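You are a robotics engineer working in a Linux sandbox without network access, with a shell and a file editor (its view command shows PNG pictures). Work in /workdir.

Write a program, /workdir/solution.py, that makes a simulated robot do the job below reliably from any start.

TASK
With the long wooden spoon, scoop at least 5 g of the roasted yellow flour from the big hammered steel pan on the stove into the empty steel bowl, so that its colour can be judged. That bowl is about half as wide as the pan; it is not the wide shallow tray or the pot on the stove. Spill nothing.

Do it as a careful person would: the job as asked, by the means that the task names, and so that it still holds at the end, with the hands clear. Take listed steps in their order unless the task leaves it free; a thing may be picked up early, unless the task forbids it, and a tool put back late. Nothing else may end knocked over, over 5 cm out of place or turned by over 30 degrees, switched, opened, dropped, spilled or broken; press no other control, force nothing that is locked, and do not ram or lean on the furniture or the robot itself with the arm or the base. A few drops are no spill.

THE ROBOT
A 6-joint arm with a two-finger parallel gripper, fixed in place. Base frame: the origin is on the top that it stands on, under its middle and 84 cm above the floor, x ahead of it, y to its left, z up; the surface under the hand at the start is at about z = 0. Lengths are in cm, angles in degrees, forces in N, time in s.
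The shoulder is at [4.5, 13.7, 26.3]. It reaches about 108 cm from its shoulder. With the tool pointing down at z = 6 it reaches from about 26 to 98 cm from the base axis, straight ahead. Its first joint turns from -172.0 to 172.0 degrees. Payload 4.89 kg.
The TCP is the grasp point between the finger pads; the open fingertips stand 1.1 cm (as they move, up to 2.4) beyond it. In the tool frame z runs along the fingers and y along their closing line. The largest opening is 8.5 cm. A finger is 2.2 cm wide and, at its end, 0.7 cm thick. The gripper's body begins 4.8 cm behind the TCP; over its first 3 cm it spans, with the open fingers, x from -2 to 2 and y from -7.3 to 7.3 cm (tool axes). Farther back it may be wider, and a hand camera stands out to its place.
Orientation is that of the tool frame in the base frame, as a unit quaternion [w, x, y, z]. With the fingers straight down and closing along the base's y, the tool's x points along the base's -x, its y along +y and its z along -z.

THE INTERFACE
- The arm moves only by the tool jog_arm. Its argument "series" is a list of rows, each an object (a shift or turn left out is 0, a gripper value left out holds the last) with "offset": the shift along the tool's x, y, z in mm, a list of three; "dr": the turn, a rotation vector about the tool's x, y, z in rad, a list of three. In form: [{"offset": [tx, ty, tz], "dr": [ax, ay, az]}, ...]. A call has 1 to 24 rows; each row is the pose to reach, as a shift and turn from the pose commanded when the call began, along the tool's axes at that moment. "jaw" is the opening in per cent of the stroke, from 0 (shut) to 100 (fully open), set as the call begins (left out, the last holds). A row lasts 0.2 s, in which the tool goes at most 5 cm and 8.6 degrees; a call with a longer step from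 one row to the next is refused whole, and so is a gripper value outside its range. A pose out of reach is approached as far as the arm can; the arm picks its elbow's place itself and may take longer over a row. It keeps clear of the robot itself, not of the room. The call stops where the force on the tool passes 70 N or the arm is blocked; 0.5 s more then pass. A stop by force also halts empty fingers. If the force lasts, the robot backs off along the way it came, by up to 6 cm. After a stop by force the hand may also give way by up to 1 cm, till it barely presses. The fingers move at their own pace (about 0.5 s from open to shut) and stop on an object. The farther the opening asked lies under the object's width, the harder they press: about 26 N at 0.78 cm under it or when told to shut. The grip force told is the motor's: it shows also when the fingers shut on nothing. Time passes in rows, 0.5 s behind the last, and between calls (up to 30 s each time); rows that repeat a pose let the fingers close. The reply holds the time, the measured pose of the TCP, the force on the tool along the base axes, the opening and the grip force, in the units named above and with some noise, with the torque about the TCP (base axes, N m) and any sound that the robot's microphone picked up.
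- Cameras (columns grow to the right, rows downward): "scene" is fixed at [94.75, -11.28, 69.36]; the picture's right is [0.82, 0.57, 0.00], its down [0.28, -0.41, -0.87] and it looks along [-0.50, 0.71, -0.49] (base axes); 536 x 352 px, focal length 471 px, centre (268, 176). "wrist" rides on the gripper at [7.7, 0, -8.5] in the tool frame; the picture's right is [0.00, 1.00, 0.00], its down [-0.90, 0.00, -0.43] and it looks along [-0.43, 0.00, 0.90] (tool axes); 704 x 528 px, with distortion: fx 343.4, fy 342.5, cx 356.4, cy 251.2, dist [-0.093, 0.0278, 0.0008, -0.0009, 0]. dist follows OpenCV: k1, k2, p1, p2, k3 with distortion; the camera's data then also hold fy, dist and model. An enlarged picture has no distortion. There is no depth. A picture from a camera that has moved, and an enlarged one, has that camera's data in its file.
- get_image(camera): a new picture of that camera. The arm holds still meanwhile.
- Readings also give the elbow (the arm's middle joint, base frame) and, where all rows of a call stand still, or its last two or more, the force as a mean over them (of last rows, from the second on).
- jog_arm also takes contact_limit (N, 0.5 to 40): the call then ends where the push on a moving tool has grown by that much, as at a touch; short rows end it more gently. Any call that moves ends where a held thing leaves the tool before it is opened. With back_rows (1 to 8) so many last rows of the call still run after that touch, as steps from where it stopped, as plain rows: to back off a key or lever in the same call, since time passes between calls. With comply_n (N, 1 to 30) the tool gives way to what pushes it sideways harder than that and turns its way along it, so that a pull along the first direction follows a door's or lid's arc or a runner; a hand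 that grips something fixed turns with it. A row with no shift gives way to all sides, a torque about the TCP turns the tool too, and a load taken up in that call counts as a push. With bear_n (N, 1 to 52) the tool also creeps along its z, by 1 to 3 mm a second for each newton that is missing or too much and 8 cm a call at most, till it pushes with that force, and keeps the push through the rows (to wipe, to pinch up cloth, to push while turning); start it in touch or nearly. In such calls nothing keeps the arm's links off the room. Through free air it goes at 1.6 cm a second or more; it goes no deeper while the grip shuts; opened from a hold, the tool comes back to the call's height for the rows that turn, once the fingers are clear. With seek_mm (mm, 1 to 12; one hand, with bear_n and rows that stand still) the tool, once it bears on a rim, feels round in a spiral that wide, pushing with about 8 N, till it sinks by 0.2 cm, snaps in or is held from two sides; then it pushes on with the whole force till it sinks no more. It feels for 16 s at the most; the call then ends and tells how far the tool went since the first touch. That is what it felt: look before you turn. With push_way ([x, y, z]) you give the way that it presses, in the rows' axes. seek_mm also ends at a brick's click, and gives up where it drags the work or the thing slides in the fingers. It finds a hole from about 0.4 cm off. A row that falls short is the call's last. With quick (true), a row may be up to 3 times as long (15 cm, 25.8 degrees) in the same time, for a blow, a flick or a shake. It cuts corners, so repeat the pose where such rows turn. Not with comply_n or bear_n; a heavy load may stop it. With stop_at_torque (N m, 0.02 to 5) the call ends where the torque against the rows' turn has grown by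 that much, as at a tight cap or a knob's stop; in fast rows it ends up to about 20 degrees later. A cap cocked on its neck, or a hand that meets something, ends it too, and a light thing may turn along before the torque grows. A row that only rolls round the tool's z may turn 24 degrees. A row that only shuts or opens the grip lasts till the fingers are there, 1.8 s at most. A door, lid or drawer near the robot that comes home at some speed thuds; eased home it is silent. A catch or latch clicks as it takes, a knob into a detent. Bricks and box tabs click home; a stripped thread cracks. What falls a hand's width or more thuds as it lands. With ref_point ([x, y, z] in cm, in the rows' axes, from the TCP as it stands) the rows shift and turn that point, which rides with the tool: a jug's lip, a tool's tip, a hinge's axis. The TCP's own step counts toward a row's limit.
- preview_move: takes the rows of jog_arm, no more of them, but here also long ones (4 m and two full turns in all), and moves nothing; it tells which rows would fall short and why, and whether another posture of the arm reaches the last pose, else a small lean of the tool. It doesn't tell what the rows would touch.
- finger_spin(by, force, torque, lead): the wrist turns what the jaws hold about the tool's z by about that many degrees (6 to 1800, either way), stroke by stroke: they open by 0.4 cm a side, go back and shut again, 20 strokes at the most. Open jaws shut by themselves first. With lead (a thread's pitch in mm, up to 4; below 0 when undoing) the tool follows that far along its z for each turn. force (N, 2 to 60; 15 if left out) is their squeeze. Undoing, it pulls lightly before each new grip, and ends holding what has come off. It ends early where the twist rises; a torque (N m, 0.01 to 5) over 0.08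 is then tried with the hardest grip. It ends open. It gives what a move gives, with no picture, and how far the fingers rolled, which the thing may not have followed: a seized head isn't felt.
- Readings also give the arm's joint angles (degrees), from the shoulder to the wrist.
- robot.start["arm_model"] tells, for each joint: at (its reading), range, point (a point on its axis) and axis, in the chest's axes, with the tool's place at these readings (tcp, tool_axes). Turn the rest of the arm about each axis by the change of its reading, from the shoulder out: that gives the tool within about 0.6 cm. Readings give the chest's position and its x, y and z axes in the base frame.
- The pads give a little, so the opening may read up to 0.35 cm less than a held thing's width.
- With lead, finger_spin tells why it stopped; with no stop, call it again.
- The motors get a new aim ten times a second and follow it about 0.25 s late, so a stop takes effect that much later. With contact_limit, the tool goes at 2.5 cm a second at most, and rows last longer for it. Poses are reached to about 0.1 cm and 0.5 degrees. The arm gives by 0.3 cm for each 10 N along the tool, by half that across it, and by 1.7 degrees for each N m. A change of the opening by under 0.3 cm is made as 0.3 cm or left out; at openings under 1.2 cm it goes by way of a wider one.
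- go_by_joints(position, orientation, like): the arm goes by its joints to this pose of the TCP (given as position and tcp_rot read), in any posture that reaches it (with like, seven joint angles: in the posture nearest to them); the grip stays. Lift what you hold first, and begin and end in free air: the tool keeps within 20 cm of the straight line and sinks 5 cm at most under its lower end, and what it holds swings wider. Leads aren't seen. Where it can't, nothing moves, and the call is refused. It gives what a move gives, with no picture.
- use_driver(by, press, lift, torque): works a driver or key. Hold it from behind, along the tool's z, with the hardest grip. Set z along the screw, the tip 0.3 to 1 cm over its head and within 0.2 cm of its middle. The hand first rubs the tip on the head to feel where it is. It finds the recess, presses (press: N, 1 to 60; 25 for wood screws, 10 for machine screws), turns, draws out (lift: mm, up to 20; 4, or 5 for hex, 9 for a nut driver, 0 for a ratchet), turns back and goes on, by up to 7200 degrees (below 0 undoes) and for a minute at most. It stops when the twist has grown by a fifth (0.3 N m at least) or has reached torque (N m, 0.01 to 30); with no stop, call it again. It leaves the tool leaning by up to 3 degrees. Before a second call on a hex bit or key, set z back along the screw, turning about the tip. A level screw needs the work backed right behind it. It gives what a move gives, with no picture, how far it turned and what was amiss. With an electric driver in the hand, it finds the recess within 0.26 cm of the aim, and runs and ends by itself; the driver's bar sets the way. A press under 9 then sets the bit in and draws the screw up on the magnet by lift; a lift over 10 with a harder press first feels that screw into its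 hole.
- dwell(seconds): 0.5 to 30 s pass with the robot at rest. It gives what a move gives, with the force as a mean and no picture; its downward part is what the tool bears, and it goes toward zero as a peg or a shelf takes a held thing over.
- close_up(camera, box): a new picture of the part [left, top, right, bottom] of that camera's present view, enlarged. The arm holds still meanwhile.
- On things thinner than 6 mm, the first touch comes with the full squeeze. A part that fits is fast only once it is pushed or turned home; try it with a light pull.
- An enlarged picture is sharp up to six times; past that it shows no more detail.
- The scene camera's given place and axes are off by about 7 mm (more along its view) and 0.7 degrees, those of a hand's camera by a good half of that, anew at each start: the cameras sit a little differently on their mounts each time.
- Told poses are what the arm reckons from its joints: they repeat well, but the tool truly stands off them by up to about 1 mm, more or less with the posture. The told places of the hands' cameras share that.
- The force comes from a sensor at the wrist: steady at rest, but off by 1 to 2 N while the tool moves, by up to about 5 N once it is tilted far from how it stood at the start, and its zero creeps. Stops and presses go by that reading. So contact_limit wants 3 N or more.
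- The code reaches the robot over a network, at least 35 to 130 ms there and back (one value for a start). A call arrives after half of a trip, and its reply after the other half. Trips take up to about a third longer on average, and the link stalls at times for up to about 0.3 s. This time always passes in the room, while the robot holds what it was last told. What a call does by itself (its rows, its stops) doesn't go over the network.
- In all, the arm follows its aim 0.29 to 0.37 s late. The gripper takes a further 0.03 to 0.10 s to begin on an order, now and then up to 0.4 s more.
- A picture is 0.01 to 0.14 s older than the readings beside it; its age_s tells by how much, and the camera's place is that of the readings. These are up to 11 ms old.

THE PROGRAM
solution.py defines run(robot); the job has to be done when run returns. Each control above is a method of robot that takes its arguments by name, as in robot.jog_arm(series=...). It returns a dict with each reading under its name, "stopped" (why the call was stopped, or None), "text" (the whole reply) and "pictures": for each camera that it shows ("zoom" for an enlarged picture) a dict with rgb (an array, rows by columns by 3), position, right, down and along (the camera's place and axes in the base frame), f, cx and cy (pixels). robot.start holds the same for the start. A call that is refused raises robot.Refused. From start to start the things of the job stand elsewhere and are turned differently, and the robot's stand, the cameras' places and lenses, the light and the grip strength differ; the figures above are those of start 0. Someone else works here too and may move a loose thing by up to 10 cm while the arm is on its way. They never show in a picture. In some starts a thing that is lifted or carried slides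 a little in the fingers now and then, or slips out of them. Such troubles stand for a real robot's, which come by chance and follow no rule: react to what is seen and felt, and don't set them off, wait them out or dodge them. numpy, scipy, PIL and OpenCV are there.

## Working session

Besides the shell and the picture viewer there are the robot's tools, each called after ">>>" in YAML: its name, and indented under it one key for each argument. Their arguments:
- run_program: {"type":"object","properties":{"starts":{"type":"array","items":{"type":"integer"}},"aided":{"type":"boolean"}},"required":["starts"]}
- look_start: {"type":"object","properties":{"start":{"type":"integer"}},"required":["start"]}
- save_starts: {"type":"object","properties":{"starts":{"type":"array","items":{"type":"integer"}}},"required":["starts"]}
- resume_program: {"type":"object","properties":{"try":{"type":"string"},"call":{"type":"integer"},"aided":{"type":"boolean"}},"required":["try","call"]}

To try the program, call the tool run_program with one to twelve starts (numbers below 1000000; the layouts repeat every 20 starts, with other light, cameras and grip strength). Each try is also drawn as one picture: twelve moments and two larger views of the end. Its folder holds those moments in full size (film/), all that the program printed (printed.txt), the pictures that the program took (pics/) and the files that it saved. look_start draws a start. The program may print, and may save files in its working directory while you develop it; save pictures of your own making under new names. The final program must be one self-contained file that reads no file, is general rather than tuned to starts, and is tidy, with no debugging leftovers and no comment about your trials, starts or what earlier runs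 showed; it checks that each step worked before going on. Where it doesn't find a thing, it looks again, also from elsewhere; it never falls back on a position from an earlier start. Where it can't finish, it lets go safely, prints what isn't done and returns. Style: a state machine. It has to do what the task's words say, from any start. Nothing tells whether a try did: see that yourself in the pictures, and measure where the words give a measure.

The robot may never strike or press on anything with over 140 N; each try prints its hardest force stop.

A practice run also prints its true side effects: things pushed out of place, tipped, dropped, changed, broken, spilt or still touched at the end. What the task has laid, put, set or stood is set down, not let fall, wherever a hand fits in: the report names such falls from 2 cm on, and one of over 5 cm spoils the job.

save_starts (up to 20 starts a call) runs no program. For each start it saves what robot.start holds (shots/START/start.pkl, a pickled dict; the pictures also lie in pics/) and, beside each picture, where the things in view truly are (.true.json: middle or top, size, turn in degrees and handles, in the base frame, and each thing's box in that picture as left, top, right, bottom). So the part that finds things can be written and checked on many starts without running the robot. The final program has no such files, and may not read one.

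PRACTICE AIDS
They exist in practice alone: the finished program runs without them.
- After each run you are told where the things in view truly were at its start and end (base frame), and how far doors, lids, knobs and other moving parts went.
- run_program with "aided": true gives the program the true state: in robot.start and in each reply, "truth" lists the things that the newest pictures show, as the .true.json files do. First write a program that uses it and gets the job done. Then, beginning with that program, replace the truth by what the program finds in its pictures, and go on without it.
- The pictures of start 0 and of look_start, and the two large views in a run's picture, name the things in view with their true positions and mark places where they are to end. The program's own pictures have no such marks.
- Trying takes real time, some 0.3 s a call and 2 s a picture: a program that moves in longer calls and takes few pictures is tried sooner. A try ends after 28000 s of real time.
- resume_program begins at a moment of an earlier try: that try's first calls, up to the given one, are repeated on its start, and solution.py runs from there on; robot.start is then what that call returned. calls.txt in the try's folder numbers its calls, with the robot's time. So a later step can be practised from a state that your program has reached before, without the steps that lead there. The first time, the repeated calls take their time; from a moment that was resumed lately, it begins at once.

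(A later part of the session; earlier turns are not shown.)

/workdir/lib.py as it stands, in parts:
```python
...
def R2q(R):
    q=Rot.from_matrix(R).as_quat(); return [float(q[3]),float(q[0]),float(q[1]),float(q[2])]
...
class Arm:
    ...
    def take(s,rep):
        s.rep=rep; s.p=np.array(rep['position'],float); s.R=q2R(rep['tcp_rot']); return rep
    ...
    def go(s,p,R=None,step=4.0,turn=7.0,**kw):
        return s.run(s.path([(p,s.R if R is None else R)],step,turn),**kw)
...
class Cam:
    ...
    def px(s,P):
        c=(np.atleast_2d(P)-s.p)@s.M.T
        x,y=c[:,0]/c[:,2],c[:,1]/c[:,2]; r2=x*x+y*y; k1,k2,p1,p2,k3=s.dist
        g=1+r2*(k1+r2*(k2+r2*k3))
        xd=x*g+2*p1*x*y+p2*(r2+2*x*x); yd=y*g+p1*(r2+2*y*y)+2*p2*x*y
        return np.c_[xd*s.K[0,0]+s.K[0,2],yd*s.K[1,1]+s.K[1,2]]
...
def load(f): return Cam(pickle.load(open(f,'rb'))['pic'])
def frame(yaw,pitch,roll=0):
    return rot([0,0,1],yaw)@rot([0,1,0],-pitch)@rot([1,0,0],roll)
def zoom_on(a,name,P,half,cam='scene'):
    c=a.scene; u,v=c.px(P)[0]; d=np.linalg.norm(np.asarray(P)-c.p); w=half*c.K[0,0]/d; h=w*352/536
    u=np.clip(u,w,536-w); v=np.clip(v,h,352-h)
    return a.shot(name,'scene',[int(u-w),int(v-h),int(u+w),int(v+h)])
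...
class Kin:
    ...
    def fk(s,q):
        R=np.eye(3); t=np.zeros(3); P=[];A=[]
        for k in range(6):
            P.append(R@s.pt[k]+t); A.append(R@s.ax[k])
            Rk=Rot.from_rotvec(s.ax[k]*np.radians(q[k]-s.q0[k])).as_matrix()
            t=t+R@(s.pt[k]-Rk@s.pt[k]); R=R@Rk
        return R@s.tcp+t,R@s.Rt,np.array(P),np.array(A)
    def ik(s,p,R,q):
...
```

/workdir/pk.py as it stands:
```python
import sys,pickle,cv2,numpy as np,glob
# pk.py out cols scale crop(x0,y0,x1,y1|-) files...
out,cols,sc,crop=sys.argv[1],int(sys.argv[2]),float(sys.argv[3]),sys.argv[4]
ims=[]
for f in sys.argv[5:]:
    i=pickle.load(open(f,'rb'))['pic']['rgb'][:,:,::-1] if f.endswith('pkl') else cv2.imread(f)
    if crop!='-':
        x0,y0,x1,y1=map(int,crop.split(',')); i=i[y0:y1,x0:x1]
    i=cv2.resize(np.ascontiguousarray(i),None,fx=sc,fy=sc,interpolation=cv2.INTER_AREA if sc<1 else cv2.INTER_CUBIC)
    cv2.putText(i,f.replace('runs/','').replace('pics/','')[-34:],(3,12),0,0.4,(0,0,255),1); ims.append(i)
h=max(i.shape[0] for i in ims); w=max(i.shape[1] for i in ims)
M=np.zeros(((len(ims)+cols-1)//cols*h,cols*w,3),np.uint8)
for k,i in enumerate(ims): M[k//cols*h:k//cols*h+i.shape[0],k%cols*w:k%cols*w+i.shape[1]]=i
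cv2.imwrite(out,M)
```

View /workdir/v/a.png

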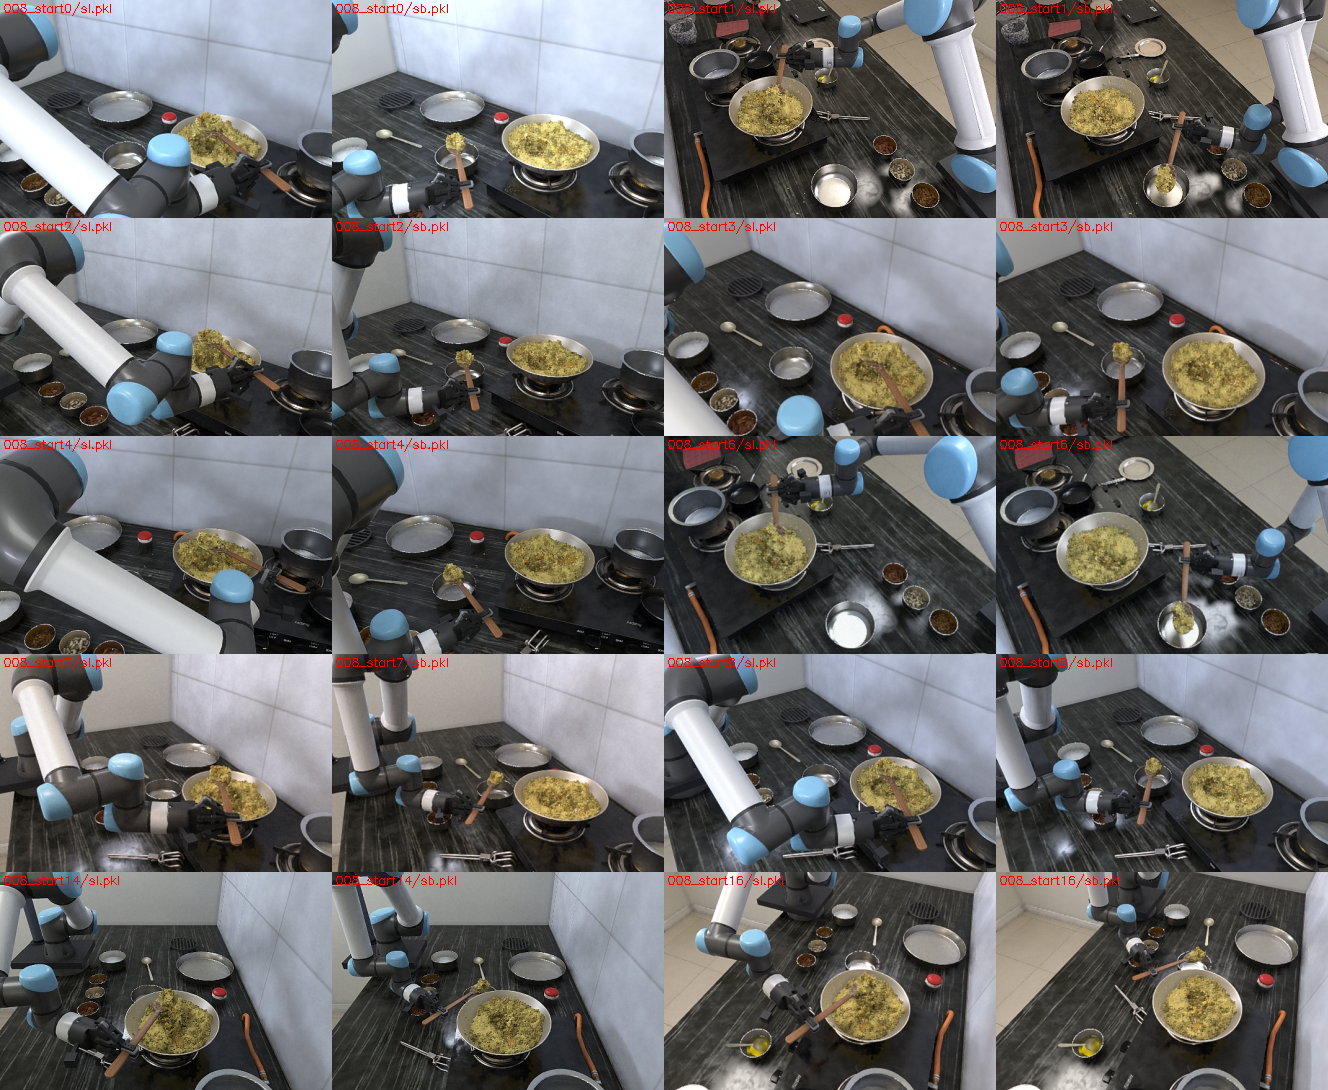

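```bash
cd /workdir; cat > ex8.py <<'E'
def run(robot):
    a=Arm(robot); a.scene=Cam(robot.start['pictures']['scene']); K=Kin(robot.start)
    T={t['name']:np.array(t['centre']) for t in robot.start['truth']}
    c=T['wooden spoon']; S=frame(-26,22); u=frame(-26,0)[:,0]; v=frame(-26,0)[:,1]; Z=np.array([0,0,1.])
    log=[]
    def pose(h,yaw,pitch,roll=0):
        S=frame(yaw,pitch,roll); return np.asarray(h)+S[:,0]*20.5,S@G
    def note(tag,rep,truth=None):
        sp=[t for t in (truth or rep.get('truth',[])) if t['name']=='wooden spoon']
        rel=(a.R.T@(np.array(sp[0]['centre'])-a.p)).round(2).tolist()+[sp[0]['yaw'],sp[0]['tilt']] if sp else None
        log.append((tag,rep['time_s'],rep['gripper_width'],rep['grip_force'],rep['contact_force'],rep['ft_torque'],rel,rep['stopped']))
    def goh(h,pitch,roll=0,step=0.4,turn=1.5,yaw=-26):
        rep=a.go(*pose(h,yaw,pitch,roll),step=step,turn=turn); note('mv',rep); return rep
    head=c-12*S[:,0]+0.35*S[:,2]
    p,R=pose(head,-26,22)
    p0=p-R[:,2]*12+[0,0,14]
    q,ok=K.ik(p0,R,[0,35,90,35,-27,68])
    a.go([a.p[0],a.p[1],max(a.p[2],42)]); a.go([c[0]-10,30,40])
    a.take(robot.go_by_joints(position=p0.tolist(),orientation=R2q(R),like=np.insert(q,2,0).tolist()))
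    a.go(p-R[:,2]*9,R,jaw=45)
    a.go(p,R,step=2); a.run([(p,R)]*3,jaw=20); note('open',a.rep)
    a.run([(p,R)]*4,jaw=0); note('shut',a.rep)
    goh(head+0.6*Z,22,step=0.1)
    goh(head+4*Z,12)
    h=head+8*Z+2*v
    goh(h,0,step=0.6)
    for k in range(14):
        zoom_on(a,'r%02d'%k,h,8); note('rest',a.take(robot.dwell(seconds=0.5)))
    for k in range(8):
        goh(h+(3 if k%2 else -2)*u,0,step=1.0); zoom_on(a,'m%02d'%k,h,8)
    goh(head+S[:,0]*3+[0,0,4],22,turn=4)
    goh(head+[0,0,0.5],21,step=0.5)
    a.run([(a.p,a.R)]*4,jaw=60)
    a.go(a.p-a.R[:,2]*10,step=2)
    open('log.txt','w').write('\n'.join(map(str,log)))
E
cat lib.py spy.py ex8.py > solution.py
```

```text
(no output)
```

>>> run_program:
  starts: [1,4,5,0]
  aided: true

```text
start 1: the program ran to its end; ended at 59 s after 58 calls; force stops 0; side effects: none; picture: runs/013_start1/film.png
truly, at the start (base frame, cm): wooden spoon middle [62.8, 48.3, 18.8], turned -26.0 degrees; hammered steel kadhai pan middle [55.0, 55.0, 16.1], turned 0.0 degrees; large steel bowl middle [25.0, 46.0, 3.0], turned 0.0 degrees; black pan support middle [54.7, 54.2, 10.3], turned 36.0 degrees; pot tongs handle middle [54.1, 31.0, 1.3], turned to -6.0 degrees (shut -6.0, open 35.0); steel pot tongs middle [52.8, 28.6, 1.6], turned -119.0 degrees; left gas knob middle [71.7, 37.7, 4.9], turned to -0.0 degrees (shut 0.0, open 180.0); steel ghee spoon middle [77.0, 21.1, 3.5], turned -50.0 degrees; steel ghee bowl middle [75.3, 23.9, 2.4], turned 0.0 degrees; middle gas knob middle [82.6, 37.7, 4.9], turned to -0.0 degrees (shut 0.0, open 180.0); steel almond bowl middle [31.5, 21.5, 2.0], turned 0.0 degrees
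truly, at the end (base frame, cm): wooden spoon middle [63.2, 48.2, 19.1], turned -26.0 degrees; hammered steel kadhai pan middle [55.0, 55.0, 16.1], turned 0.0 degrees; large steel bowl middle [25.0, 46.0, 3.0], turned 0.0 degrees; left gas knob middle [71.7, 37.7, 4.9], turned to -0.0 degrees (shut 0.0, open 180.0); steel pot tongs middle [52.8, 28.6, 1.6], turned -119.0 degrees; pot tongs handle middle [54.1, 31.0, 1.3], turned to -6.0 degrees (shut -6.0, open 35.0); left brass burner middle [54.7, 54.2, 10.3], turned 0.0 degrees; middle gas knob middle [82.6, 37.7, 4.9], turned to -0.0 degrees (shut 0.0, open 180.0); black pan support middle [54.7, 54.2, 10.3], turned 36.0 degrees; steel ghee bowl middle [75.3, 23.9, 2.4], turned 0.0 degrees; steel ghee spoon middle [77.0, 21.1, 3.5], turned -50.0 degrees; small black tempering pan middle [93.8, 45.5, 11.8], turned -52.0 degrees; right gas knob middle [93.8, 37.7, 4.9], turned to -0.0 degrees (shut 0.0, open 180.0); middle brass burner middle [81.2, 65.7, 10.3], turned 0.0 degrees; black pan support middle [81.2, 65.7, 10.4], turned 40.0 degrees; steel pot middle [83.5, 67.7, 16.8], turned 0.0 degrees
truly, parts that move: pot tongs handle turns from -6 (shut) to 35 (open) degrees: -6 at the start, -6 to -6 on the way, -6 at the end; left gas knob turns from 0 (shut) to 180 (open) degrees: -0 at the start, -0 to -0 on the way, -0 at the end; middle gas knob turns from 0 (shut) to 180 (open) degrees: -0 at the start, -0 to -0 on the way, -0 at the end; right gas knob turns from 0 (shut) to 180 (open) degrees: -0 at the start, -0 to -0 on the way, -0 at the end; lighter plunger slides from 0 (shut) to 14 (open) mm: -0 at the start, -0 to -0 on the way, -0 at the end

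start 4: the program ran to its end; ended at 60 s after 58 calls; force stops 0; side effects: none; picture: runs/013_start4/film.png
truly, at the start (base frame, cm): wooden spoon middle [67.8, 48.3, 18.8], turned -26.0 degrees; hammered steel kadhai pan middle [60.0, 55.0, 16.1], turned 0.0 degrees; large steel bowl middle [30.0, 46.0, 3.0], turned 0.0 degrees; black pan support middle [59.7, 54.2, 10.3], turned 36.0 degrees; steel almond bowl middle [36.5, 21.5, 2.0], turned 0.0 degrees
truly, at the end (base frame, cm): wooden spoon middle [68.0, 48.3, 19.0], turned -25.0 degrees; hammered steel kadhai pan middle [60.0, 55.0, 16.1], turned 0.0 degrees; large steel bowl middle [30.0, 46.0, 3.0], turned 0.0 degrees; left gas knob middle [76.7, 37.7, 4.9], turned to -0.0 degrees (shut 0.0, open 180.0); left brass burner middle [59.7, 54.2, 10.3], turned 0.0 degrees; black pan support middle [59.7, 54.2, 10.3], turned 36.0 degrees; middle gas knob middle [87.6, 37.7, 4.9], turned to -0.0 degrees (shut 0.0, open 180.0); small black tempering pan middle [98.8, 45.5, 11.8], turned -52.0 degrees; middle brass burner middle [86.2, 65.7, 10.3], turned 0.0 degrees; black pan support middle [86.2, 65.7, 10.4], turned 40.0 degrees; steel pot middle [88.5, 67.7, 16.8], turned 0.0 degrees
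truly, parts that move: pot tongs handle turns from -6 (shut) to 35 (open) degrees: -6 at the start, -6 to -6 on the way, -6 at the end; left gas knob turns from 0 (shut) to 180 (open) degrees: -0 at the start, -0 to -0 on the way, -0 at the end; middle gas knob turns from 0 (shut) to 180 (open) degrees: -0 at the start, -0 to -0 on the way, -0 at the end; right gas knob turns from 0 (shut) to 180 (open) degrees: -0 at the start, -0 to -0 on the way, -0 at the end; lighter plunger slides from 0 (shut) to 14 (open) mm: -0 at the start, -0 to -0 on the way, -0 at the end

start 5: the program ran to its end; ended at 57 s after 58 calls; force stops 0; side effects: none; picture: runs/013_start5/film.png
truly, at the start (base frame, cm): wooden spoon middle [72.8, 48.3, 18.8], turned -26.0 degrees; hammered steel kadhai pan middle [65.0, 55.0, 16.1], turned 0.0 degrees; large steel bowl middle [35.0, 46.0, 3.0], turned 0.0 degrees; steel almond bowl middle [41.5, 21.5, 2.0], turned 0.0 degrees; steel cashew bowl middle [30.5, 22.0, 2.0], turned 0.0 degrees; steel raisin bowl middle [19.5, 21.0, 2.0], turned 0.0 degrees
truly, at the end (base frame, cm): wooden spoon middle [73.2, 48.1, 19.2], turned -27.0 degrees; hammered steel kadhai pan middle [65.0, 55.0, 16.1], turned 0.0 degrees; large steel bowl middle [35.0, 46.0, 3.0], turned 0.0 degrees; left gas knob middle [81.7, 37.7, 4.9], turned to -0.0 degrees (shut 0.0, open 180.0); steel pot tongs middle [62.8, 28.6, 1.6], turned -119.0 degrees; pot tongs handle middle [64.1, 31.0, 1.3], turned to -6.0 degrees (shut -6.0, open 35.0); left brass burner middle [64.7, 54.2, 10.3], turned 0.0 degrees; middle gas knob middle [92.6, 37.7, 4.9], turned to -0.0 degrees (shut 0.0, open 180.0); black pan support middle [64.7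, 54.2, 10.3], turned 36.0 degrees; steel ghee bowl middle [85.3, 23.9, 2.4], turned 0.0 degrees; steel ghee spoon middle [87.0, 21.1, 3.5], turned -50.0 degrees; small black tempering pan middle [103.8, 45.5, 11.8], turned -52.0 degrees; right gas knob middle [103.8, 37.7, 4.9], turned to -0.0 degrees (shut 0.0, open 180.0); middle brass burner middle [91.2, 65.7, 10.3], turned 0.0 degrees; black pan support middle [91.2, 65.7, 10.4], turned 40.0 degrees; steel pot middle [93.5, 67.7, 16.8], turned 0.0 degrees
truly, parts that move: pot tongs handle turns from -6 (shut) to 35 (open) degrees: -6 at the start, -6 to -6 on the way, -6 at the end; left gas knob turns from 0 (shut) to 180 (open) degrees: -0 at the start, -0 to -0 on the way, -0 at the end; middle gas knob turns from 0 (shut) to 180 (open) degrees: -0 at the start, -0 to -0 on the way, -0 at the end; right gas knob turns from 0 (shut) to 180 (open) degrees: -0 at the start, -0 to -0 on the way, -0 at the end

start 0: the program ran to its end; ended at 61 s after 58 calls; force stops 0; side effects: none; picture: runs/013_start0/film.png
truly, at the start (base frame, cm): wooden spoon middle [72.8, 48.3, 18.8], turned -26.0 degrees; hammered steel kadhai pan middle [65.0, 55.0, 16.1], turned 0.0 degrees; large steel bowl middle [35.0, 46.0, 3.0], turned 0.0 degrees; steel almond bowl middle [41.5, 21.5, 2.0], turned 0.0 degrees; pot tongs handle middle [64.1, 31.0, 1.3], turned to -6.0 degrees (shut -6.0, open 35.0); steel pot tongs middle [62.8, 28.6, 1.6], turned -119.0 degrees; steel cashew bowl middle [30.5, 22.0, 2.0], turned 0.0 degrees
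truly, at the end (base frame, cm): wooden spoon middle [73.1, 48.2, 19.1], turned -25.0 degrees; hammered steel kadhai pan middle [65.0, 55.0, 16.1], turned 0.0 degrees; large steel bowl middle [35.0, 46.0, 3.0], turned 0.0 degrees; left gas knob middle [81.7, 37.7, 4.9], turned to -0.0 degrees (shut 0.0, open 180.0); left brass burner middle [64.7, 54.2, 10.3], turned 0.0 degrees; middle gas knob middle [92.6, 37.7, 4.9], turned to -0.0 degrees (shut 0.0, open 180.0); black pan support middle [64.7, 54.2, 10.3], turned 36.0 degrees; small black tempering pan middle [103.8, 45.5, 11.8], turned -52.0 degrees; middle brass burner middle [91.2, 65.7, 10.3], turned 0.0 degrees; black pan support middle [91.2, 65.7, 10.4], turned 40.0 degrees; steel pot middle [93.5, 67.7, 16.8], turned 0.0 degrees
truly, parts that move: pot tongs handle turns from -6 (shut) to 35 (open) degrees: -6 at the start, -6 to -6 on the way, -6 at the end; left gas knob turns from 0 (shut) to 180 (open) degrees: -0 at the start, -0 to -0 on the way, -0 at the end; middle gas knob turns from 0 (shut) to 180 (open) degrees: -0 at the start, -0 to -0 on the way, -0 at the end; right gas knob turns from 0 (shut) to 180 (open) degrees: -0 at the start, -0 to -0 on the way, -0 at the end; lighter plunger slides from 0 (shut) to 14 (open) mm: -0 at the start, -0 to -0 on the way, -0 at the end
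```

```bash
cd /workdir; for s in 1 4; do echo == $s; cut -c1-150 runs/013_start$s/log.txt | sed 's/, None)//; s/[][,()]//g' ; echo; done; python pk.py v/a.png 8 0.3 - runs/013_start4/r0*.pkl runs/013_start4/r1[0-3].pkl runs/013_start4/m0[0-1].pkl  runs/013_start1/r0*.pkl runs/013_start1/m0[0-5].pkl
```

```text
== 1
'open' 9.6 1.67 0.1 5.5 -1.5 -4.7 0.67 -0.27 0.86 -8.48 0.35 0.01 -26.0 22
'shut' 11.1 0.68 21.0 5.4 -1.7 -4.7 0.67 -0.39 0.92 -8.59 0.35 0.01 -26.0 22
'mv' 13.0 0.72 20.3 5.7 -1.4 -6.1 0.55 -0.47 0.88 -8.55 0.35 -0.03 -26.0 23
'mv' 15.1 0.72 20.5 5.4 -1.2 -5.6 0.6 -0.38 0.84 -8.46 0.31 -0.01 -26.0 12
'mv' 17.6 0.68 21.1 5.0 -1.5 -5.4 0.59 -0.33 0.8 -8.47 0.27 0.05 -26.0 0
'rest' 18.8 0.68 21.0 4.8 -1.6 -5.2 0.56 -0.32 0.77 -8.48 0.28 0.06 -26.0 0
'rest' 20.0 0.68 21.5 5.1 -1.6 -5.4 0.58 -0.34 0.82 -8.48 0.28 0.06 -26.0 0
'rest' 21.2 0.68 20.4 4.9 -1.7 -5.5 0.6 -0.35 0.81 -8.48 0.27 0.06 -26.0 0
'rest' 22.4 0.68 20.6 5.1 -1.5 -5.4 0.58 -0.34 0.81 -8.48 0.28 0.06 -26.0 0
'rest' 23.6 0.68 21.1 4.8 -1.6 -5.3 0.57 -0.33 0.78 -8.48 0.27 0.06 -26.0 0
'rest' 24.8 0.68 21.1 5.2 -1.5 -5.2 0.56 -0.33 0.83 -8.48 0.27 0.06 -26.0 0
'rest' 26.0 0.68 20.3 5.0 -1.6 -5.6 0.6 -0.34 0.82 -8.48 0.27 0.06 -26.0 0
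'rest' 27.2 0.68 20.6 4.9 -1.6 -5.3 0.57 -0.34 0.8 -8.48 0.28 0.06 -26.0 0
'rest' 28.4 0.68 20.9 5.1 -1.4 -5.5 0.6 -0.34 0.8 -8.48 0.27 0.06 -26.0 0
'rest' 29.5 0.68 21.0 4.9 -1.5 -5.3 0.58 -0.33 0.79 -8.48 0.27 0.06 -26.0 0
'rest' 30.7 0.68 20.6 5.2 -1.5 -5.5 0.6 -0.35 0.83 -8.48 0.27 0.06 -26.0 0
'rest' 31.9 0.68 20.6 5.1 -1.6 -5.1 0.55 -0.32 0.81 -8.48 0.27 0.06 -26.0 0
'rest' 33.1 0.68 21.0 5.0 -1.5 -5.5 0.6 -0.34 0.8 -8.48 0.27 0.06 -26.0 0
'rest' 34.3 0.68 20.9 5.0 -1.7 -5.3 0.58 -0.33 0.81 -8.48 0.27 0.06 -26.0 0
'mv' 35.6 0.68 20.6 5.6 -2.3 -6.5 0.74 -0.41 0.93 -8.47 0.32 -0.01 -26.0 0
'mv' 37.4 0.68 20.4 5.4 -1.5 -6.7 0.55 -0.54 0.79 -8.56 0.26 0.06 -26.0 0
'mv' 39.2 0.68 20.7 5.4 -1.3 -5.5 0.65 -0.33 0.83 -8.57 0.35 0.08 -26.0 0
'mv' 41.2 0.68 20.5 5.0 -1.2 -5.5 0.62 -0.33 0.77 -8.58 0.32 -0.02 -26.0 0
'mv' 43.2 0.68 21.1 6.3 -1.3 -5.2 0.6 -0.3 0.94 -8.61 0.22 0.01 -26.0 0
'mv' 45.2 0.68 21.0 4.7 -1.4 -5.9 0.66 -0.36 0.74 -8.59 0.33 -0.0 -26.0 0
'mv' 47.0 0.68 21.0 5.3 -1.4 -5.6 0.65 -0.35 0.83 -8.63 0.34 0.02 -26.0 0
'mv' 48.9 0.68 20.7 5.2 -1.8 -5.3 0.6 -0.33 0.84 -8.58 0.25 0.03 -26.0 1
'mv' 52.5 0.68 20.6 5.1 -2.0 -5.3 0.63 -0.32 0.84 -8.62 0.35 0.05 -26.0 22
'mv' 55.6 0.68 21.0 6.3 -2.3 -3.7 0.71 -0.11 0.94 -8.58 0.29 -0.02 -26.0 21

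== 4
'open' 11.0 1.65 0.0 0.3 -1.1 1.1 -0.1 0.02 0.13 -8.44 0.43 -0.0 -26.0 22
'shut' 12.5 0.68 21.3 -0.3 -0.2 0.9 -0.06 -0.01 0.03 -8.53 0.18 0.02 -26.0 22
'mv' 14.5 0.68 21.6 0.3 -1.0 -0.9 -0.11 -0.23 0.09 -8.51 0.26 0.06 -26.0 23
'mv' 16.6 0.68 21.5 -0.2 -0.7 -0.2 -0.11 -0.12 0.06 -8.5 0.32 0.07 -26.0 12
'mv' 19.0 0.68 21.4 -0.1 -1.0 0.1 -0.16 -0.11 0.08 -8.54 0.3 -0.03 -26.0 0
'rest' 20.1 0.68 22.2 0.1 -1.0 -0.1 -0.12 -0.07 0.1 -8.54 0.3 -0.02 -26.0 0
'rest' 21.2 0.68 22.2 0.1 -0.9 -0.2 -0.11 -0.09 0.1 -8.54 0.2 -0.02 -26.0 0
'rest' 22.4 0.68 21.5 -0.1 -1.0 -0.1 -0.11 -0.08 0.07 -8.54 0.2 -0.02 -26.0 0
'rest' 23.5 0.68 21.6 0.1 -1.1 0.0 -0.14 -0.07 0.12 -8.54 0.2 -0.02 -26.0 0
'rest' 24.7 0.68 22.0 0.0 -1.1 0.0 -0.13 -0.07 0.1 -8.54 0.2 -0.02 -26.0 0
'rest' 25.8 0.68 21.7 0.1 -1.0 0.0 -0.13 -0.07 0.1 -8.54 0.2 -0.02 -26.0 0
'rest' 26.9 0.68 21.6 0.0 -1.1 -0.1 -0.11 -0.07 0.1 -8.54 0.2 -0.02 -26.0 0
'rest' 28.1 0.68 22.0 -0.2 -1.2 -0.1 -0.12 -0.08 0.09 -8.54 0.2 -0.02 -26.0 0
'rest' 29.2 0.68 21.6 -0.1 -1.1 0.0 -0.12 -0.08 0.08 -8.54 0.2 -0.02 -26.0 0
'rest' 30.3 0.68 22.0 0.0 -1.1 -0.1 -0.12 -0.08 0.1 -8.54 0.2 -0.02 -26.0 0
'rest' 31.5 0.68 21.4 0.0 -1.0 0.0 -0.13 -0.07 0.08 -8.54 0.2 -0.02 -26.0 0
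'rest' 32.6 0.68 21.6 -0.1 -1.1 0.0 -0.13 -0.08 0.09 -8.54 0.2 -0.02 -26.0 0
'rest' 33.7 0.68 21.5 0.0 -0.9 0.0 -0.12 -0.08 0.09 -8.54 0.2 -0.02 -26.0 0
'rest' 34.9 0.68 21.9 -0.1 -0.7 0.0 -0.14 -0.07 0.06 -8.54 0.2 -0.02 -26.0 0
'mv' 36.0 0.68 21.7 0.3 -0.8 0.1 -0.12 -0.07 0.13 -8.5 0.31 0.07 -26.0 0
'mv' 37.9 0.68 22.0 -0.1 -0.4 0.1 -0.13 -0.06 0.04 -8.5 0.25 0.02 -26.0 0
'mv' 39.7 0.68 21.5 0.4 -1.1 -0.2 -0.08 -0.09 0.14 -8.5 0.23 0.08 -26.0 0
'mv' 41.5 0.68 21.8 -0.1 -0.4 -0.5 -0.06 -0.09 0.03 -8.53 0.3 -0.03 -26.0 0
'mv' 43.5 0.68 22.7 0.1 -0.6 -0.1 -0.11 -0.09 0.08 -8.55 0.25 -0.01 -26.0 0
'mv' 45.6 0.68 21.4 -0.1 -0.8 0.0 -0.13 -0.07 0.06 -8.54 0.3 -0.03 -26.0 0
'mv' 47.6 0.68 22.1 0.3 -1.0 -0.3 -0.08 -0.09 0.14 -8.5 0.3 0.02 -26.0 0
'mv' 49.6 0.68 21.3 0.0 -0.8 -0.1 -0.12 -0.07 0.06 -8.56 0.28 0.04 -26.0 0
'mv' 53.2 0.68 21.8 0.2 -0.6 -0.2 -0.09 -0.08 0.08 -8.49 0.21 0.02 -26.0 22
'mv' 56.4 0.68 21.9 0.6 -0.9 1.2 -0.13 0.04 0.13 -8.51 0.19 0.06 -26.0 21
```

View /workdir/v/a.png

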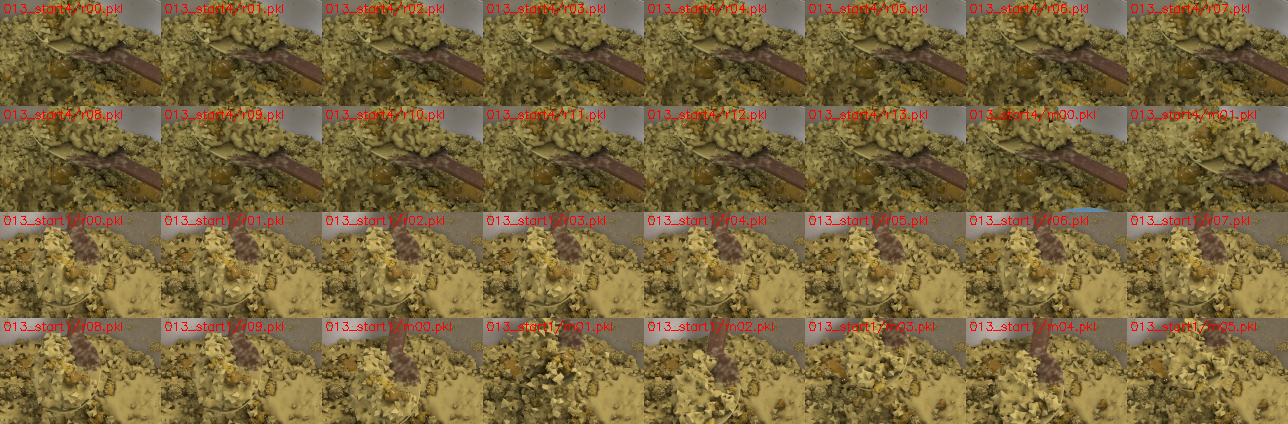

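```bash
cd /workdir; python pk.py v/a.png 4 0.62 - runs/013_start1/r13.pkl runs/013_start1/m0[0-6].pkl runs/013_start4/m0[0-3].pkl; for s in 5 0; do echo == $s; grep -v rest runs/013_start$s/log.txt | cut -c1-150  | sed 's/, None)//; s/[][,()]//g' ; echo; done
```

```text
== 5
'open' 10.6 1.69 0.0 1.4 -2.2 0.7 -0.06 0.14 0.38 -8.56 0.34 0.06 -26.0 22
'shut' 12.1 0.68 29.4 2.7 -2.9 0.9 -0.09 0.08 0.28 -8.63 0.28 0.07 -26.0 22
'mv' 14.1 0.68 29.2 1.3 -2.3 -1.0 -0.12 -0.11 0.35 -8.56 0.25 0.04 -26.0 23
'mv' 16.1 0.68 29.3 1.3 -2.2 -0.1 -0.13 0.01 0.37 -8.64 0.29 0.01 -26.0 12
'mv' 18.4 0.68 29.7 1.5 -2.4 -0.3 -0.11 -0.01 0.44 -8.67 0.2 0.07 -26.0 0
'mv' 35.0 0.68 29.3 1.5 -2.6 -0.1 -0.12 0.04 0.43 -8.56 0.2 0.03 -26.0 0
'mv' 36.9 0.68 29.9 1.0 -2.4 -0.1 -0.12 0.05 0.35 -8.64 0.2 0.07 -26.0 0
'mv' 38.6 0.68 29.6 1.2 -2.7 -0.3 -0.09 0.05 0.4 -8.61 0.2 0.04 -26.0 0
'mv' 40.3 0.68 29.9 1.0 -2.1 -0.3 -0.12 0.04 0.33 -8.65 0.21 0.08 -26.0 0
'mv' 42.0 0.68 29.1 1.6 -2.4 0.1 -0.14 0.06 0.43 -8.63 0.19 0.12 -26.0 0
'mv' 43.7 0.68 29.6 1.4 -1.8 -0.2 -0.1 0.05 0.36 -8.34 0.21 0.11 -26.0 0
'mv' 45.4 0.68 29.4 1.5 -2.5 -0.4 -0.07 0.04 0.43 -8.34 0.26 0.11 -26.0 0
'mv' 47.1 0.68 29.6 1.1 -2.0 -0.4 -0.08 0.05 0.33 -8.41 0.2 0.08 -26.0 0
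'mv' 50.6 0.68 29.8 1.5 -2.5 -0.7 -0.03 0.04 0.41 -8.38 0.26 0.11 -27.0 22
'mv' 53.7 0.68 29.8 2.0 -2.6 1.5 -0.12 0.22 0.45 -8.34 0.18 0.14 -27.0 21

== 0
'open' 10.5 1.71 0.0 -2.2 -4.0 0.8 -0.19 0.06 0.0 -8.49 0.35 0.01 -26.0 22
'shut' 12.0 0.67 26.0 -2.3 -4.1 1.2 -0.3 -0.01 -0.01 -8.55 0.21 0.01 -26.0 22
'mv' 14.2 0.67 25.8 -2.1 -3.6 0.1 -0.38 -0.12 -0.02 -8.56 0.31 0.06 -26.0 23
'mv' 16.4 0.67 26.0 -2.2 -2.8 0.3 -0.31 -0.03 -0.05 -8.54 0.26 0.03 -26.0 12
'mv' 18.7 0.67 25.5 -1.9 -3.5 1.0 -0.42 0.01 0.02 -8.54 0.25 0.03 -26.0 0
'mv' 37.6 0.67 25.9 -1.9 -3.8 0.5 -0.32 0.02 0.04 -8.57 0.26 -0.01 -26.0 0
'mv' 39.4 0.67 24.9 -2.4 -2.6 0.1 -0.26 0.0 -0.1 -8.52 0.32 0.05 -26.0 1
'mv' 41.3 0.67 26.3 -2.2 -3.1 1.3 -0.4 0.06 -0.03 -8.52 0.26 0.05 -26.0 0
'mv' 43.2 0.67 25.5 -2.5 -3.9 0.4 -0.3 0.02 -0.02 -8.52 0.3 -0.02 -26.0 0
'mv' 45.0 0.67 26.2 -1.6 -3.4 0.5 -0.3 0.01 0.05 -8.58 0.31 -0.01 -26.0 1
'mv' 46.9 0.67 25.2 -2.4 -3.4 0.4 -0.3 0.01 -0.06 -8.6 0.28 0.0 -26.0 0
'mv' 48.8 0.67 25.5 -1.6 -3.2 0.3 -0.28 0.0 0.05 -8.58 0.28 -0.01 -26.0 0
'mv' 50.7 0.67 25.2 -2.8 -2.9 0.5 -0.31 0.02 -0.13 -8.56 0.31 0.04 -26.0 0
'mv' 54.4 0.67 25.9 -2.3 -3.3 0.5 -0.32 -0.01 -0.04 -8.56 0.29 0.01 -26.0 22
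'mv' 57.5 0.67 25.7 -1.3 -3.7 1.5 -0.27 0.12 0.07 -8.59 0.24 -0.01 -26.0 21
```

View /workdir/v/a.png

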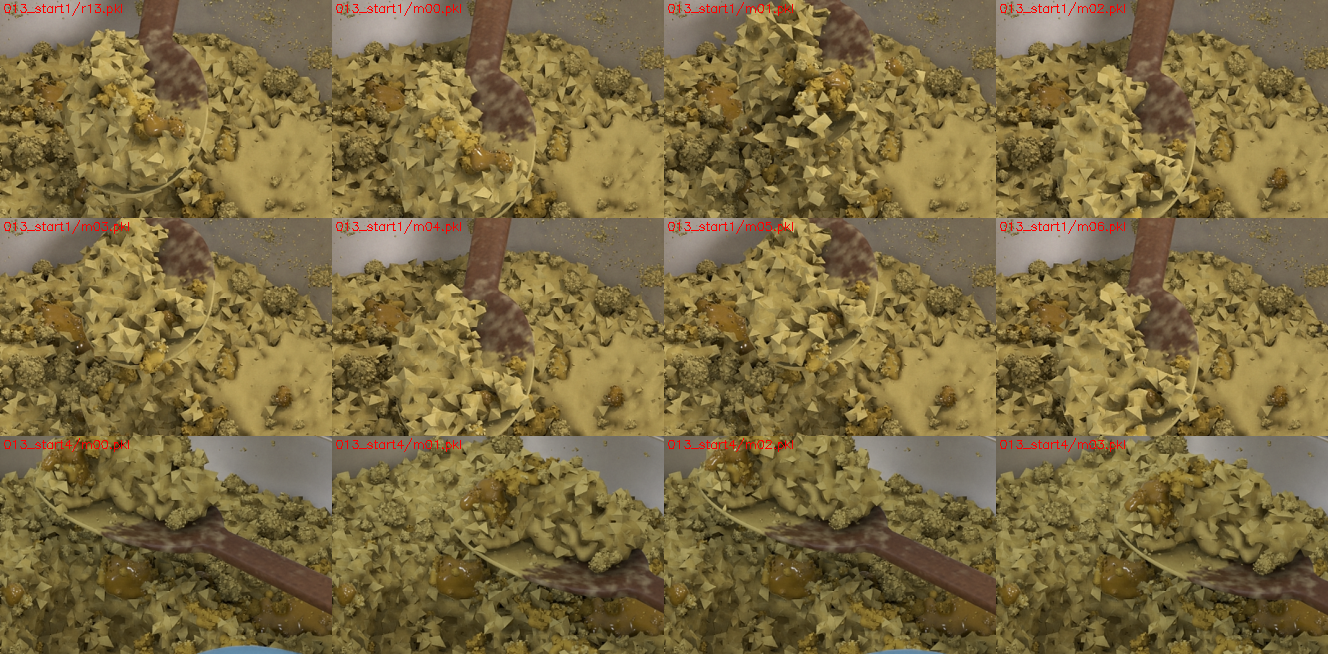

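```bash
cd /workdir; for s in 1 14 16 4; do echo == $s; grep inhand runs/008_start$s/printed.txt | cut -c1-120; done; python pk.py v/a.png 4 0.62 - runs/013_start5/m0[2-5].pkl runs/013_start0/m0[0-3].pkl; python pk.py v/b.png 4 0.47 - runs/008_start{1,14,16,4}/shut.pkl runs/008_start{1,14,16,4}/wb.pkl
```

```text
== 1
  inhand 14 16.0 [-8.6  0.2  0. ] [ 1.    0.01 -0.  ] w 0.68 tcp [69.93, 44.81, 22.09]
  inhand 30 48.6 [-8.2  0.2  0.2] [ 1.    0.   -0.01] w 0.68 tcp [71.23, 44.21, 26.23]
== 14
  inhand 14 15.7 [-8.5  0.1  0.2] [ 1. -0. -0.] w 0.68 tcp [79.79, 44.85, 22.09]
  inhand 27 40.4 [-8.2  0.3  0.1] [ 1.   -0.   -0.01] w 0.68 tcp [43.71, 38.69, 25.57]
== 16
  inhand 14 15.5 [-8.6  0.2  0. ] [ 1.    0.01 -0.  ] w 0.68 tcp [79.87, 44.85, 22.16]
  inhand 21 27.7 [-8.2  0.3  0.1] [1. 0. 0.] w 0.68 tcp [50.74, 32.89, 21.97]
  inhand 25 34.1 [-8.7  0.2  0.2] [ 1.   -0.   -0.02] w 0.68 tcp [50.08, 33.41, 16.15]
  inhand 26 37.0 [-9.1  0.3  0.2] [ 1.   -0.   -0.01] w 0.68 tcp [47.75, 35.25, 21.48]
  inhand 28 42.7 [-9.6  0.3  0.3] [ 1.   -0.   -0.02] w 0.68 tcp [50.41, 33.0, 16.47]
  inhand 30 47.2 [-8.8  0.3  0.2] [ 1.    0.   -0.02] w 0.68 tcp [81.27, 44.18, 26.32]
== 4
  inhand 14 15.2 [-8.5  0.2  0.1] [ 1.    0.01 -0.  ] w 0.68 tcp [74.84, 44.91, 22.1]
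```

View /workdir/v/a.png

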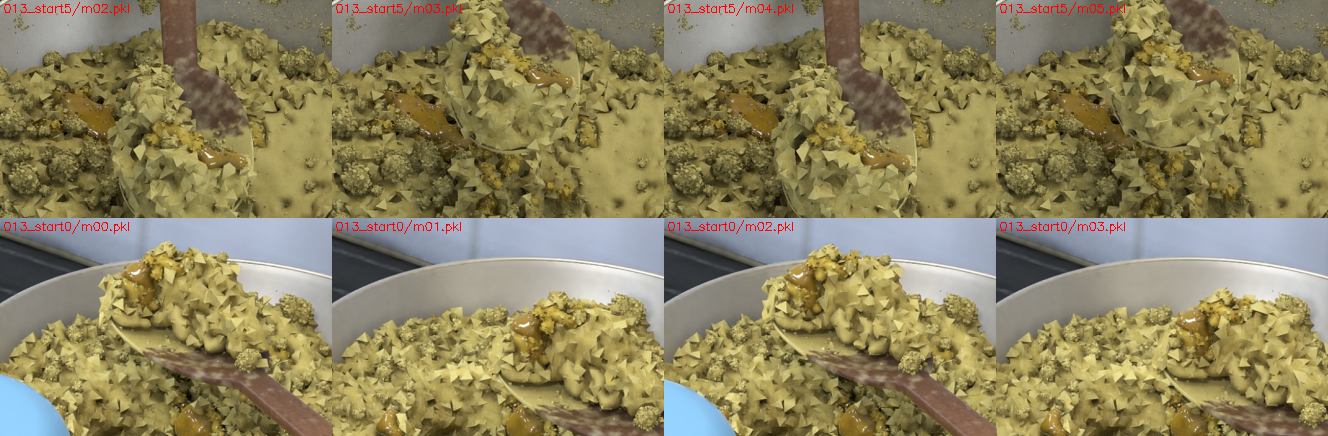

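View /workdir/v/b.png

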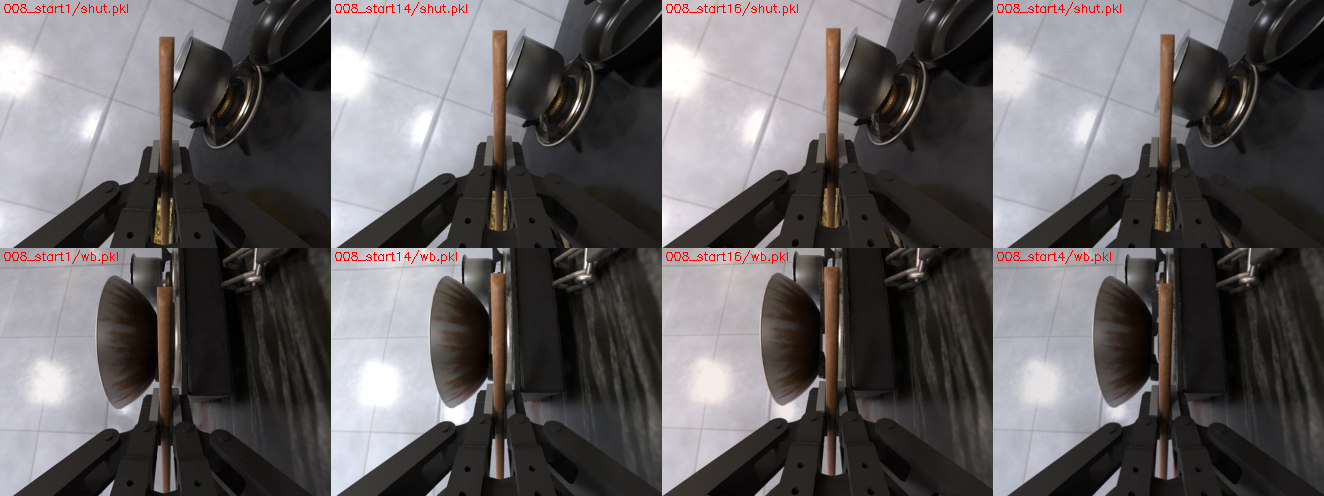

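```bash
cd /workdir; cat > t.py <<'E'
from lib import *
import glob
st=pickle.load(open('shots/0/start.pkl','rb'))
for k,v in st['arm_model'].items(): print(k,np.round(v,2).tolist() if not isinstance(v,str) else v)
print([k for k in st]); print(st['text'][:900])
K=Kin(st); G=np.array([[1,0,0],[0,0,1],[0,-1,0]])
for h,yaw,pi in (([62,53,14.5],-26,22),([35,46,10],-40,0),([35,46,7],-40,60)):
    S=frame(yaw,pi); p=np.array(h)+20.5*S[:,0]
    for seed in ([0,35,90,35,-27,68],[0,35,90,-145,27,-112]):
        q,ok=K.ik(p,S@G,seed); print(ok,q.round(0),K.fk(q)[2][2:].round(0).tolist())
E
python t.py; cat > t2.py <<'E'
from lib import *
import glob
ims=[]
for s in (0,1,4,7,14,16):
  for v in ('v1','pre','sv'):
    c=load(f'runs/008_start{s}/{v}.pkl'); hsv=cv2.cvtColor(cv2.GaussianBlur(c.rgb,(0,0),0.8),cv2.COLOR_RGB2HSV)
    dx={0:0,1:-10,4:-5,7:0,14:0,16:0}[s]
    import re
    d=pickle.load(open(f'runs/008_start{s}/{v}.pkl','rb')); T={t['name']:t for t in d['truth']}
    cs=np.array(T['wooden spoon']['centre']); S=frame(-26,22)
    uv=c.px([cs+S[:,0]*t+S[:,2]*0.3 for t in np.linspace(2,15,14)]).round().astype(int)
    uv=uv[(uv[:,0]<c.rgb.shape[1])&(uv[:,1]<c.rgb.shape[0])]
    H=hsv[uv[:,1],uv[:,0]]
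    pc=np.array(T['hammered steel kadhai pan']['centre']); g=np.random.RandomState(0).randn(400,2)*3
    uv=c.px(np.c_[pc[0]+g[:,0],pc[1]+2+g[:,1],np.full(400,18)]).round().astype(int); uv=uv[(uv[:,0]<c.rgb.shape[1])&(uv[:,1]<c.rgb.shape[0])&(uv[:,0]>=0)]
    F=hsv[uv[:,1],uv[:,0]]
    print(s,v,'handle',np.percentile(H,[25,50,75],axis=0).T.astype(int).tolist(),'flour',np.percentile(F,[10,50,90],axis=0).T.astype(int).tolist() if v!='pre' else '')
E
python t2.py
```

```text
at [6.33, 1.77, 0.0, 98.36, 100.12, 90.01, 6.35]
range [[-170.0, 170.0], [-95.0, 112.0], [0.0, 0.0], [2.0, 164.0], [-66.0, 273.0], [-170.0, 170.0], [-175.0, 175.0]]
point [[6.0, 0.0, 0.0], [4.48, 13.72, 0.0], [4.48, 13.72, 0.0], [7.22, 0.84, 42.48], [45.58, 5.09, 35.59], [44.18, 17.72, 35.59], [54.12, 18.82, 25.59]]
axis [[0.0, 0.0, 1.0], [-0.11, 0.99, 0.0], [0.0, 0.0, 0.0], [-0.11, 0.99, 0.0], [0.11, -0.99, 0.0], [-0.99, -0.11, 0.0], [-0.0, -0.0, -1.0]]
0 v1 handle [[12, 12, 13], [125, 128, 129], [139, 142, 145]] flour [[21, 23, 24], [111, 128, 158], [123, 158, 193]]
0 pre handle [[4, 14, 16], [33, 44, 93], [48, 55, 65]] flour 
0 sv handle [[12, 13, 14], [97, 102, 106], [174, 175, 175]] flour [[24, 25, 26], [103, 116, 133], [150, 173, 202]]
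1 v1 handle [[12, 12, 12], [134, 135, 137], [138, 140, 141]] flour [[20, 22, 23], [120, 135, 164], [111, 151, 184]]
1 pre handle [[12, 12, 13], [140, 143, 146], [88, 92, 98]] flour 
1 sv handle [[15, 17, 18], [46, 50, 53], [86, 94, 110]] flour [[19, 22, 23], [115, 131, 158], [110, 146, 179]]
4 v1 handle [[12, 12, 12], [132, 133, 135], [126, 127, 128]] flour [[20, 22, 23], [120, 135, 162], [104, 132, 166]]
4 pre handle [[9, 9, 11], [51, 66, 102], [151, 161, 168]] flour 
4 sv handle [[20, 56, 105], [20, 30, 37], [28, 34, 63]] flour [[22, 24, 24], [115, 130, 158], [96, 120, 144]]
7 v1 handle [[11, 12, 12], [141, 144, 146], [144, 145, 146]] flour [[19, 21, 21], [130, 144, 171], [122, 158, 193]]
7 pre handle [[11, 12, 12], [139, 140, 144], [130, 149, 160]] flour 
7 sv handle [[12, 12, 15], [110, 114, 122], [148, 155, 156]] flour [[21, 21, 22], [130, 140, 155], [117, 141, 167]]
14 v1 handle [[12, 12, 13], [127, 128, 130], [151, 153, 158]] flour [[21, 23, 23], [116, 131, 159], [124, 161, 198]]
14 pre handle [[12, 12, 12], [112, 116, 119], [132, 150, 154]] flour 
14 sv handle [[12, 13, 13], [110, 114, 118], [118, 123, 124]] flour [[22, 24, 25], [117, 134, 155], [85, 107, 133]]
16 v1 handle [[12, 12, 12], [138, 139, 141], [148, 150, 152]] flour [[19, 21, 22], [125, 141, 168], [122, 158, 195]]
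16 pre handle [[11, 11, 11], [116, 119, 125], [140, 157, 162]] flour 
16 sv handle [[11, 12, 13], [89, 97, 105], [52, 55, 82]] flour [[21, 22, 23], [122, 136, 158], [114, 139, 166]]Traceback (most recent call last):
  File "/workdir/t.py", line 4, in <module>
    for k,v in st['arm_model'].items(): print(k,np.round(v,2).tolist() if not isinstance(v,str) else v)
                                                ~~~~~~~~^^^^^
    return _wrapfunc(a, 'round', decimals=decimals, out=out)
    return _wrapit(obj, method, *args, **kwds)
    result = getattr(arr, method)(*args, **kwds)
numpy._core._exceptions._UFuncOutputCastingError: Cannot cast ufunc 'multiply' output from dtype('float64') to dtype('bool') with casting rule 'same_kind'
```

```bash
cd /workdir; sed -i '/arm_model/d' t.py; python t.py; ls runs/002_start0/*.pkl; python pk.py v/a.png 3 0.62 - runs/002_start0/w[0-5].pkl
```

```text
['stopped', 'text', 'time_s', 'position', 'tcp_rot', 'contact_force', 'ft_torque', 'gripper_width', 'grip_force', 'joint angles', 'elbow', 'chest position', 'chest axes', 'pictures', 'arm_model']
time_s: 0.0
position: [54.1, 18.82, 37.67]
tcp_rot: [0.0, 0.0, 1.0, 0.0]
contact_force: [0.0, 0.0, 0.0]
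ft_torque: [0.0, 0.0, 0.0]
gripper_width: 8.51
grip_force: 0.0
joint angles: [6.3, 1.8, 0.0, 98.4, 100.1, 90.0, 6.4]
elbow: [7.2, 0.78, 68.8]
chest position: [-0.0, 0.02, 26.3]
chest axes: [[1.0, 0.0, 0.0], [0.0, 1.0, 0.0], [0.0, 0.0, 1.0]]
True [  9.  50.  74.  33. -34.  68.] [[38.0, 6.0, 54.0], [70.0, 10.0, 32.0], [68.0, 23.0, 32.0], [73.0, 32.0, 22.0]]
True [   9.   69.   71. -131.   35. -112.] [[45.0, 7.0, 42.0], [70.0, 10.0, 12.0], [68.0, 23.0, 12.0], [73.0, 32.0, 22.0]]
True [  2.  39. 137.  86. -42.  90.] [[33.0, 2.0, 59.0], [36.0, 2.0, 20.0], [35.0, 14.0, 20.0], [42.0, 22.0, 10.0]]
True [  2.  75. 122. -73.  42. -90.] [[47.0, 2.0, 37.0], [35.0, 2.0, -0.0], [35.0, 14.0, -0.0], [42.0, 22.0, 10.0]]
True [ 18.   9. 140.  59. -58.  30.] [[12.0, 3.0, 68.0], [31.0, 9.0, 35.0], [27.0, 21.0, 35.0], [34.0, 29.0, 25.0]]
True [  18.   50.  139.  -81.   58. -150.] [[37.0, 11.0, 53.0], [31.0, 9.0, 15.0], [27.0, 21.0, 15.0], [34.0, 29.0, 25.0]]
runs/002_start0/s0.pkl
runs/002_start0/s1.pkl
runs/002_start0/w0.pkl
runs/002_start0/w1.pkl
runs/002_start0/w2.pkl
runs/002_start0/w3.pkl
runs/002_start0/w4.pkl
runs/002_start0/w5.pkl
runs/002_start0/z2.pkl
runs/002_start0/z3.pkl
runs/002_start0/z4.pkl
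```

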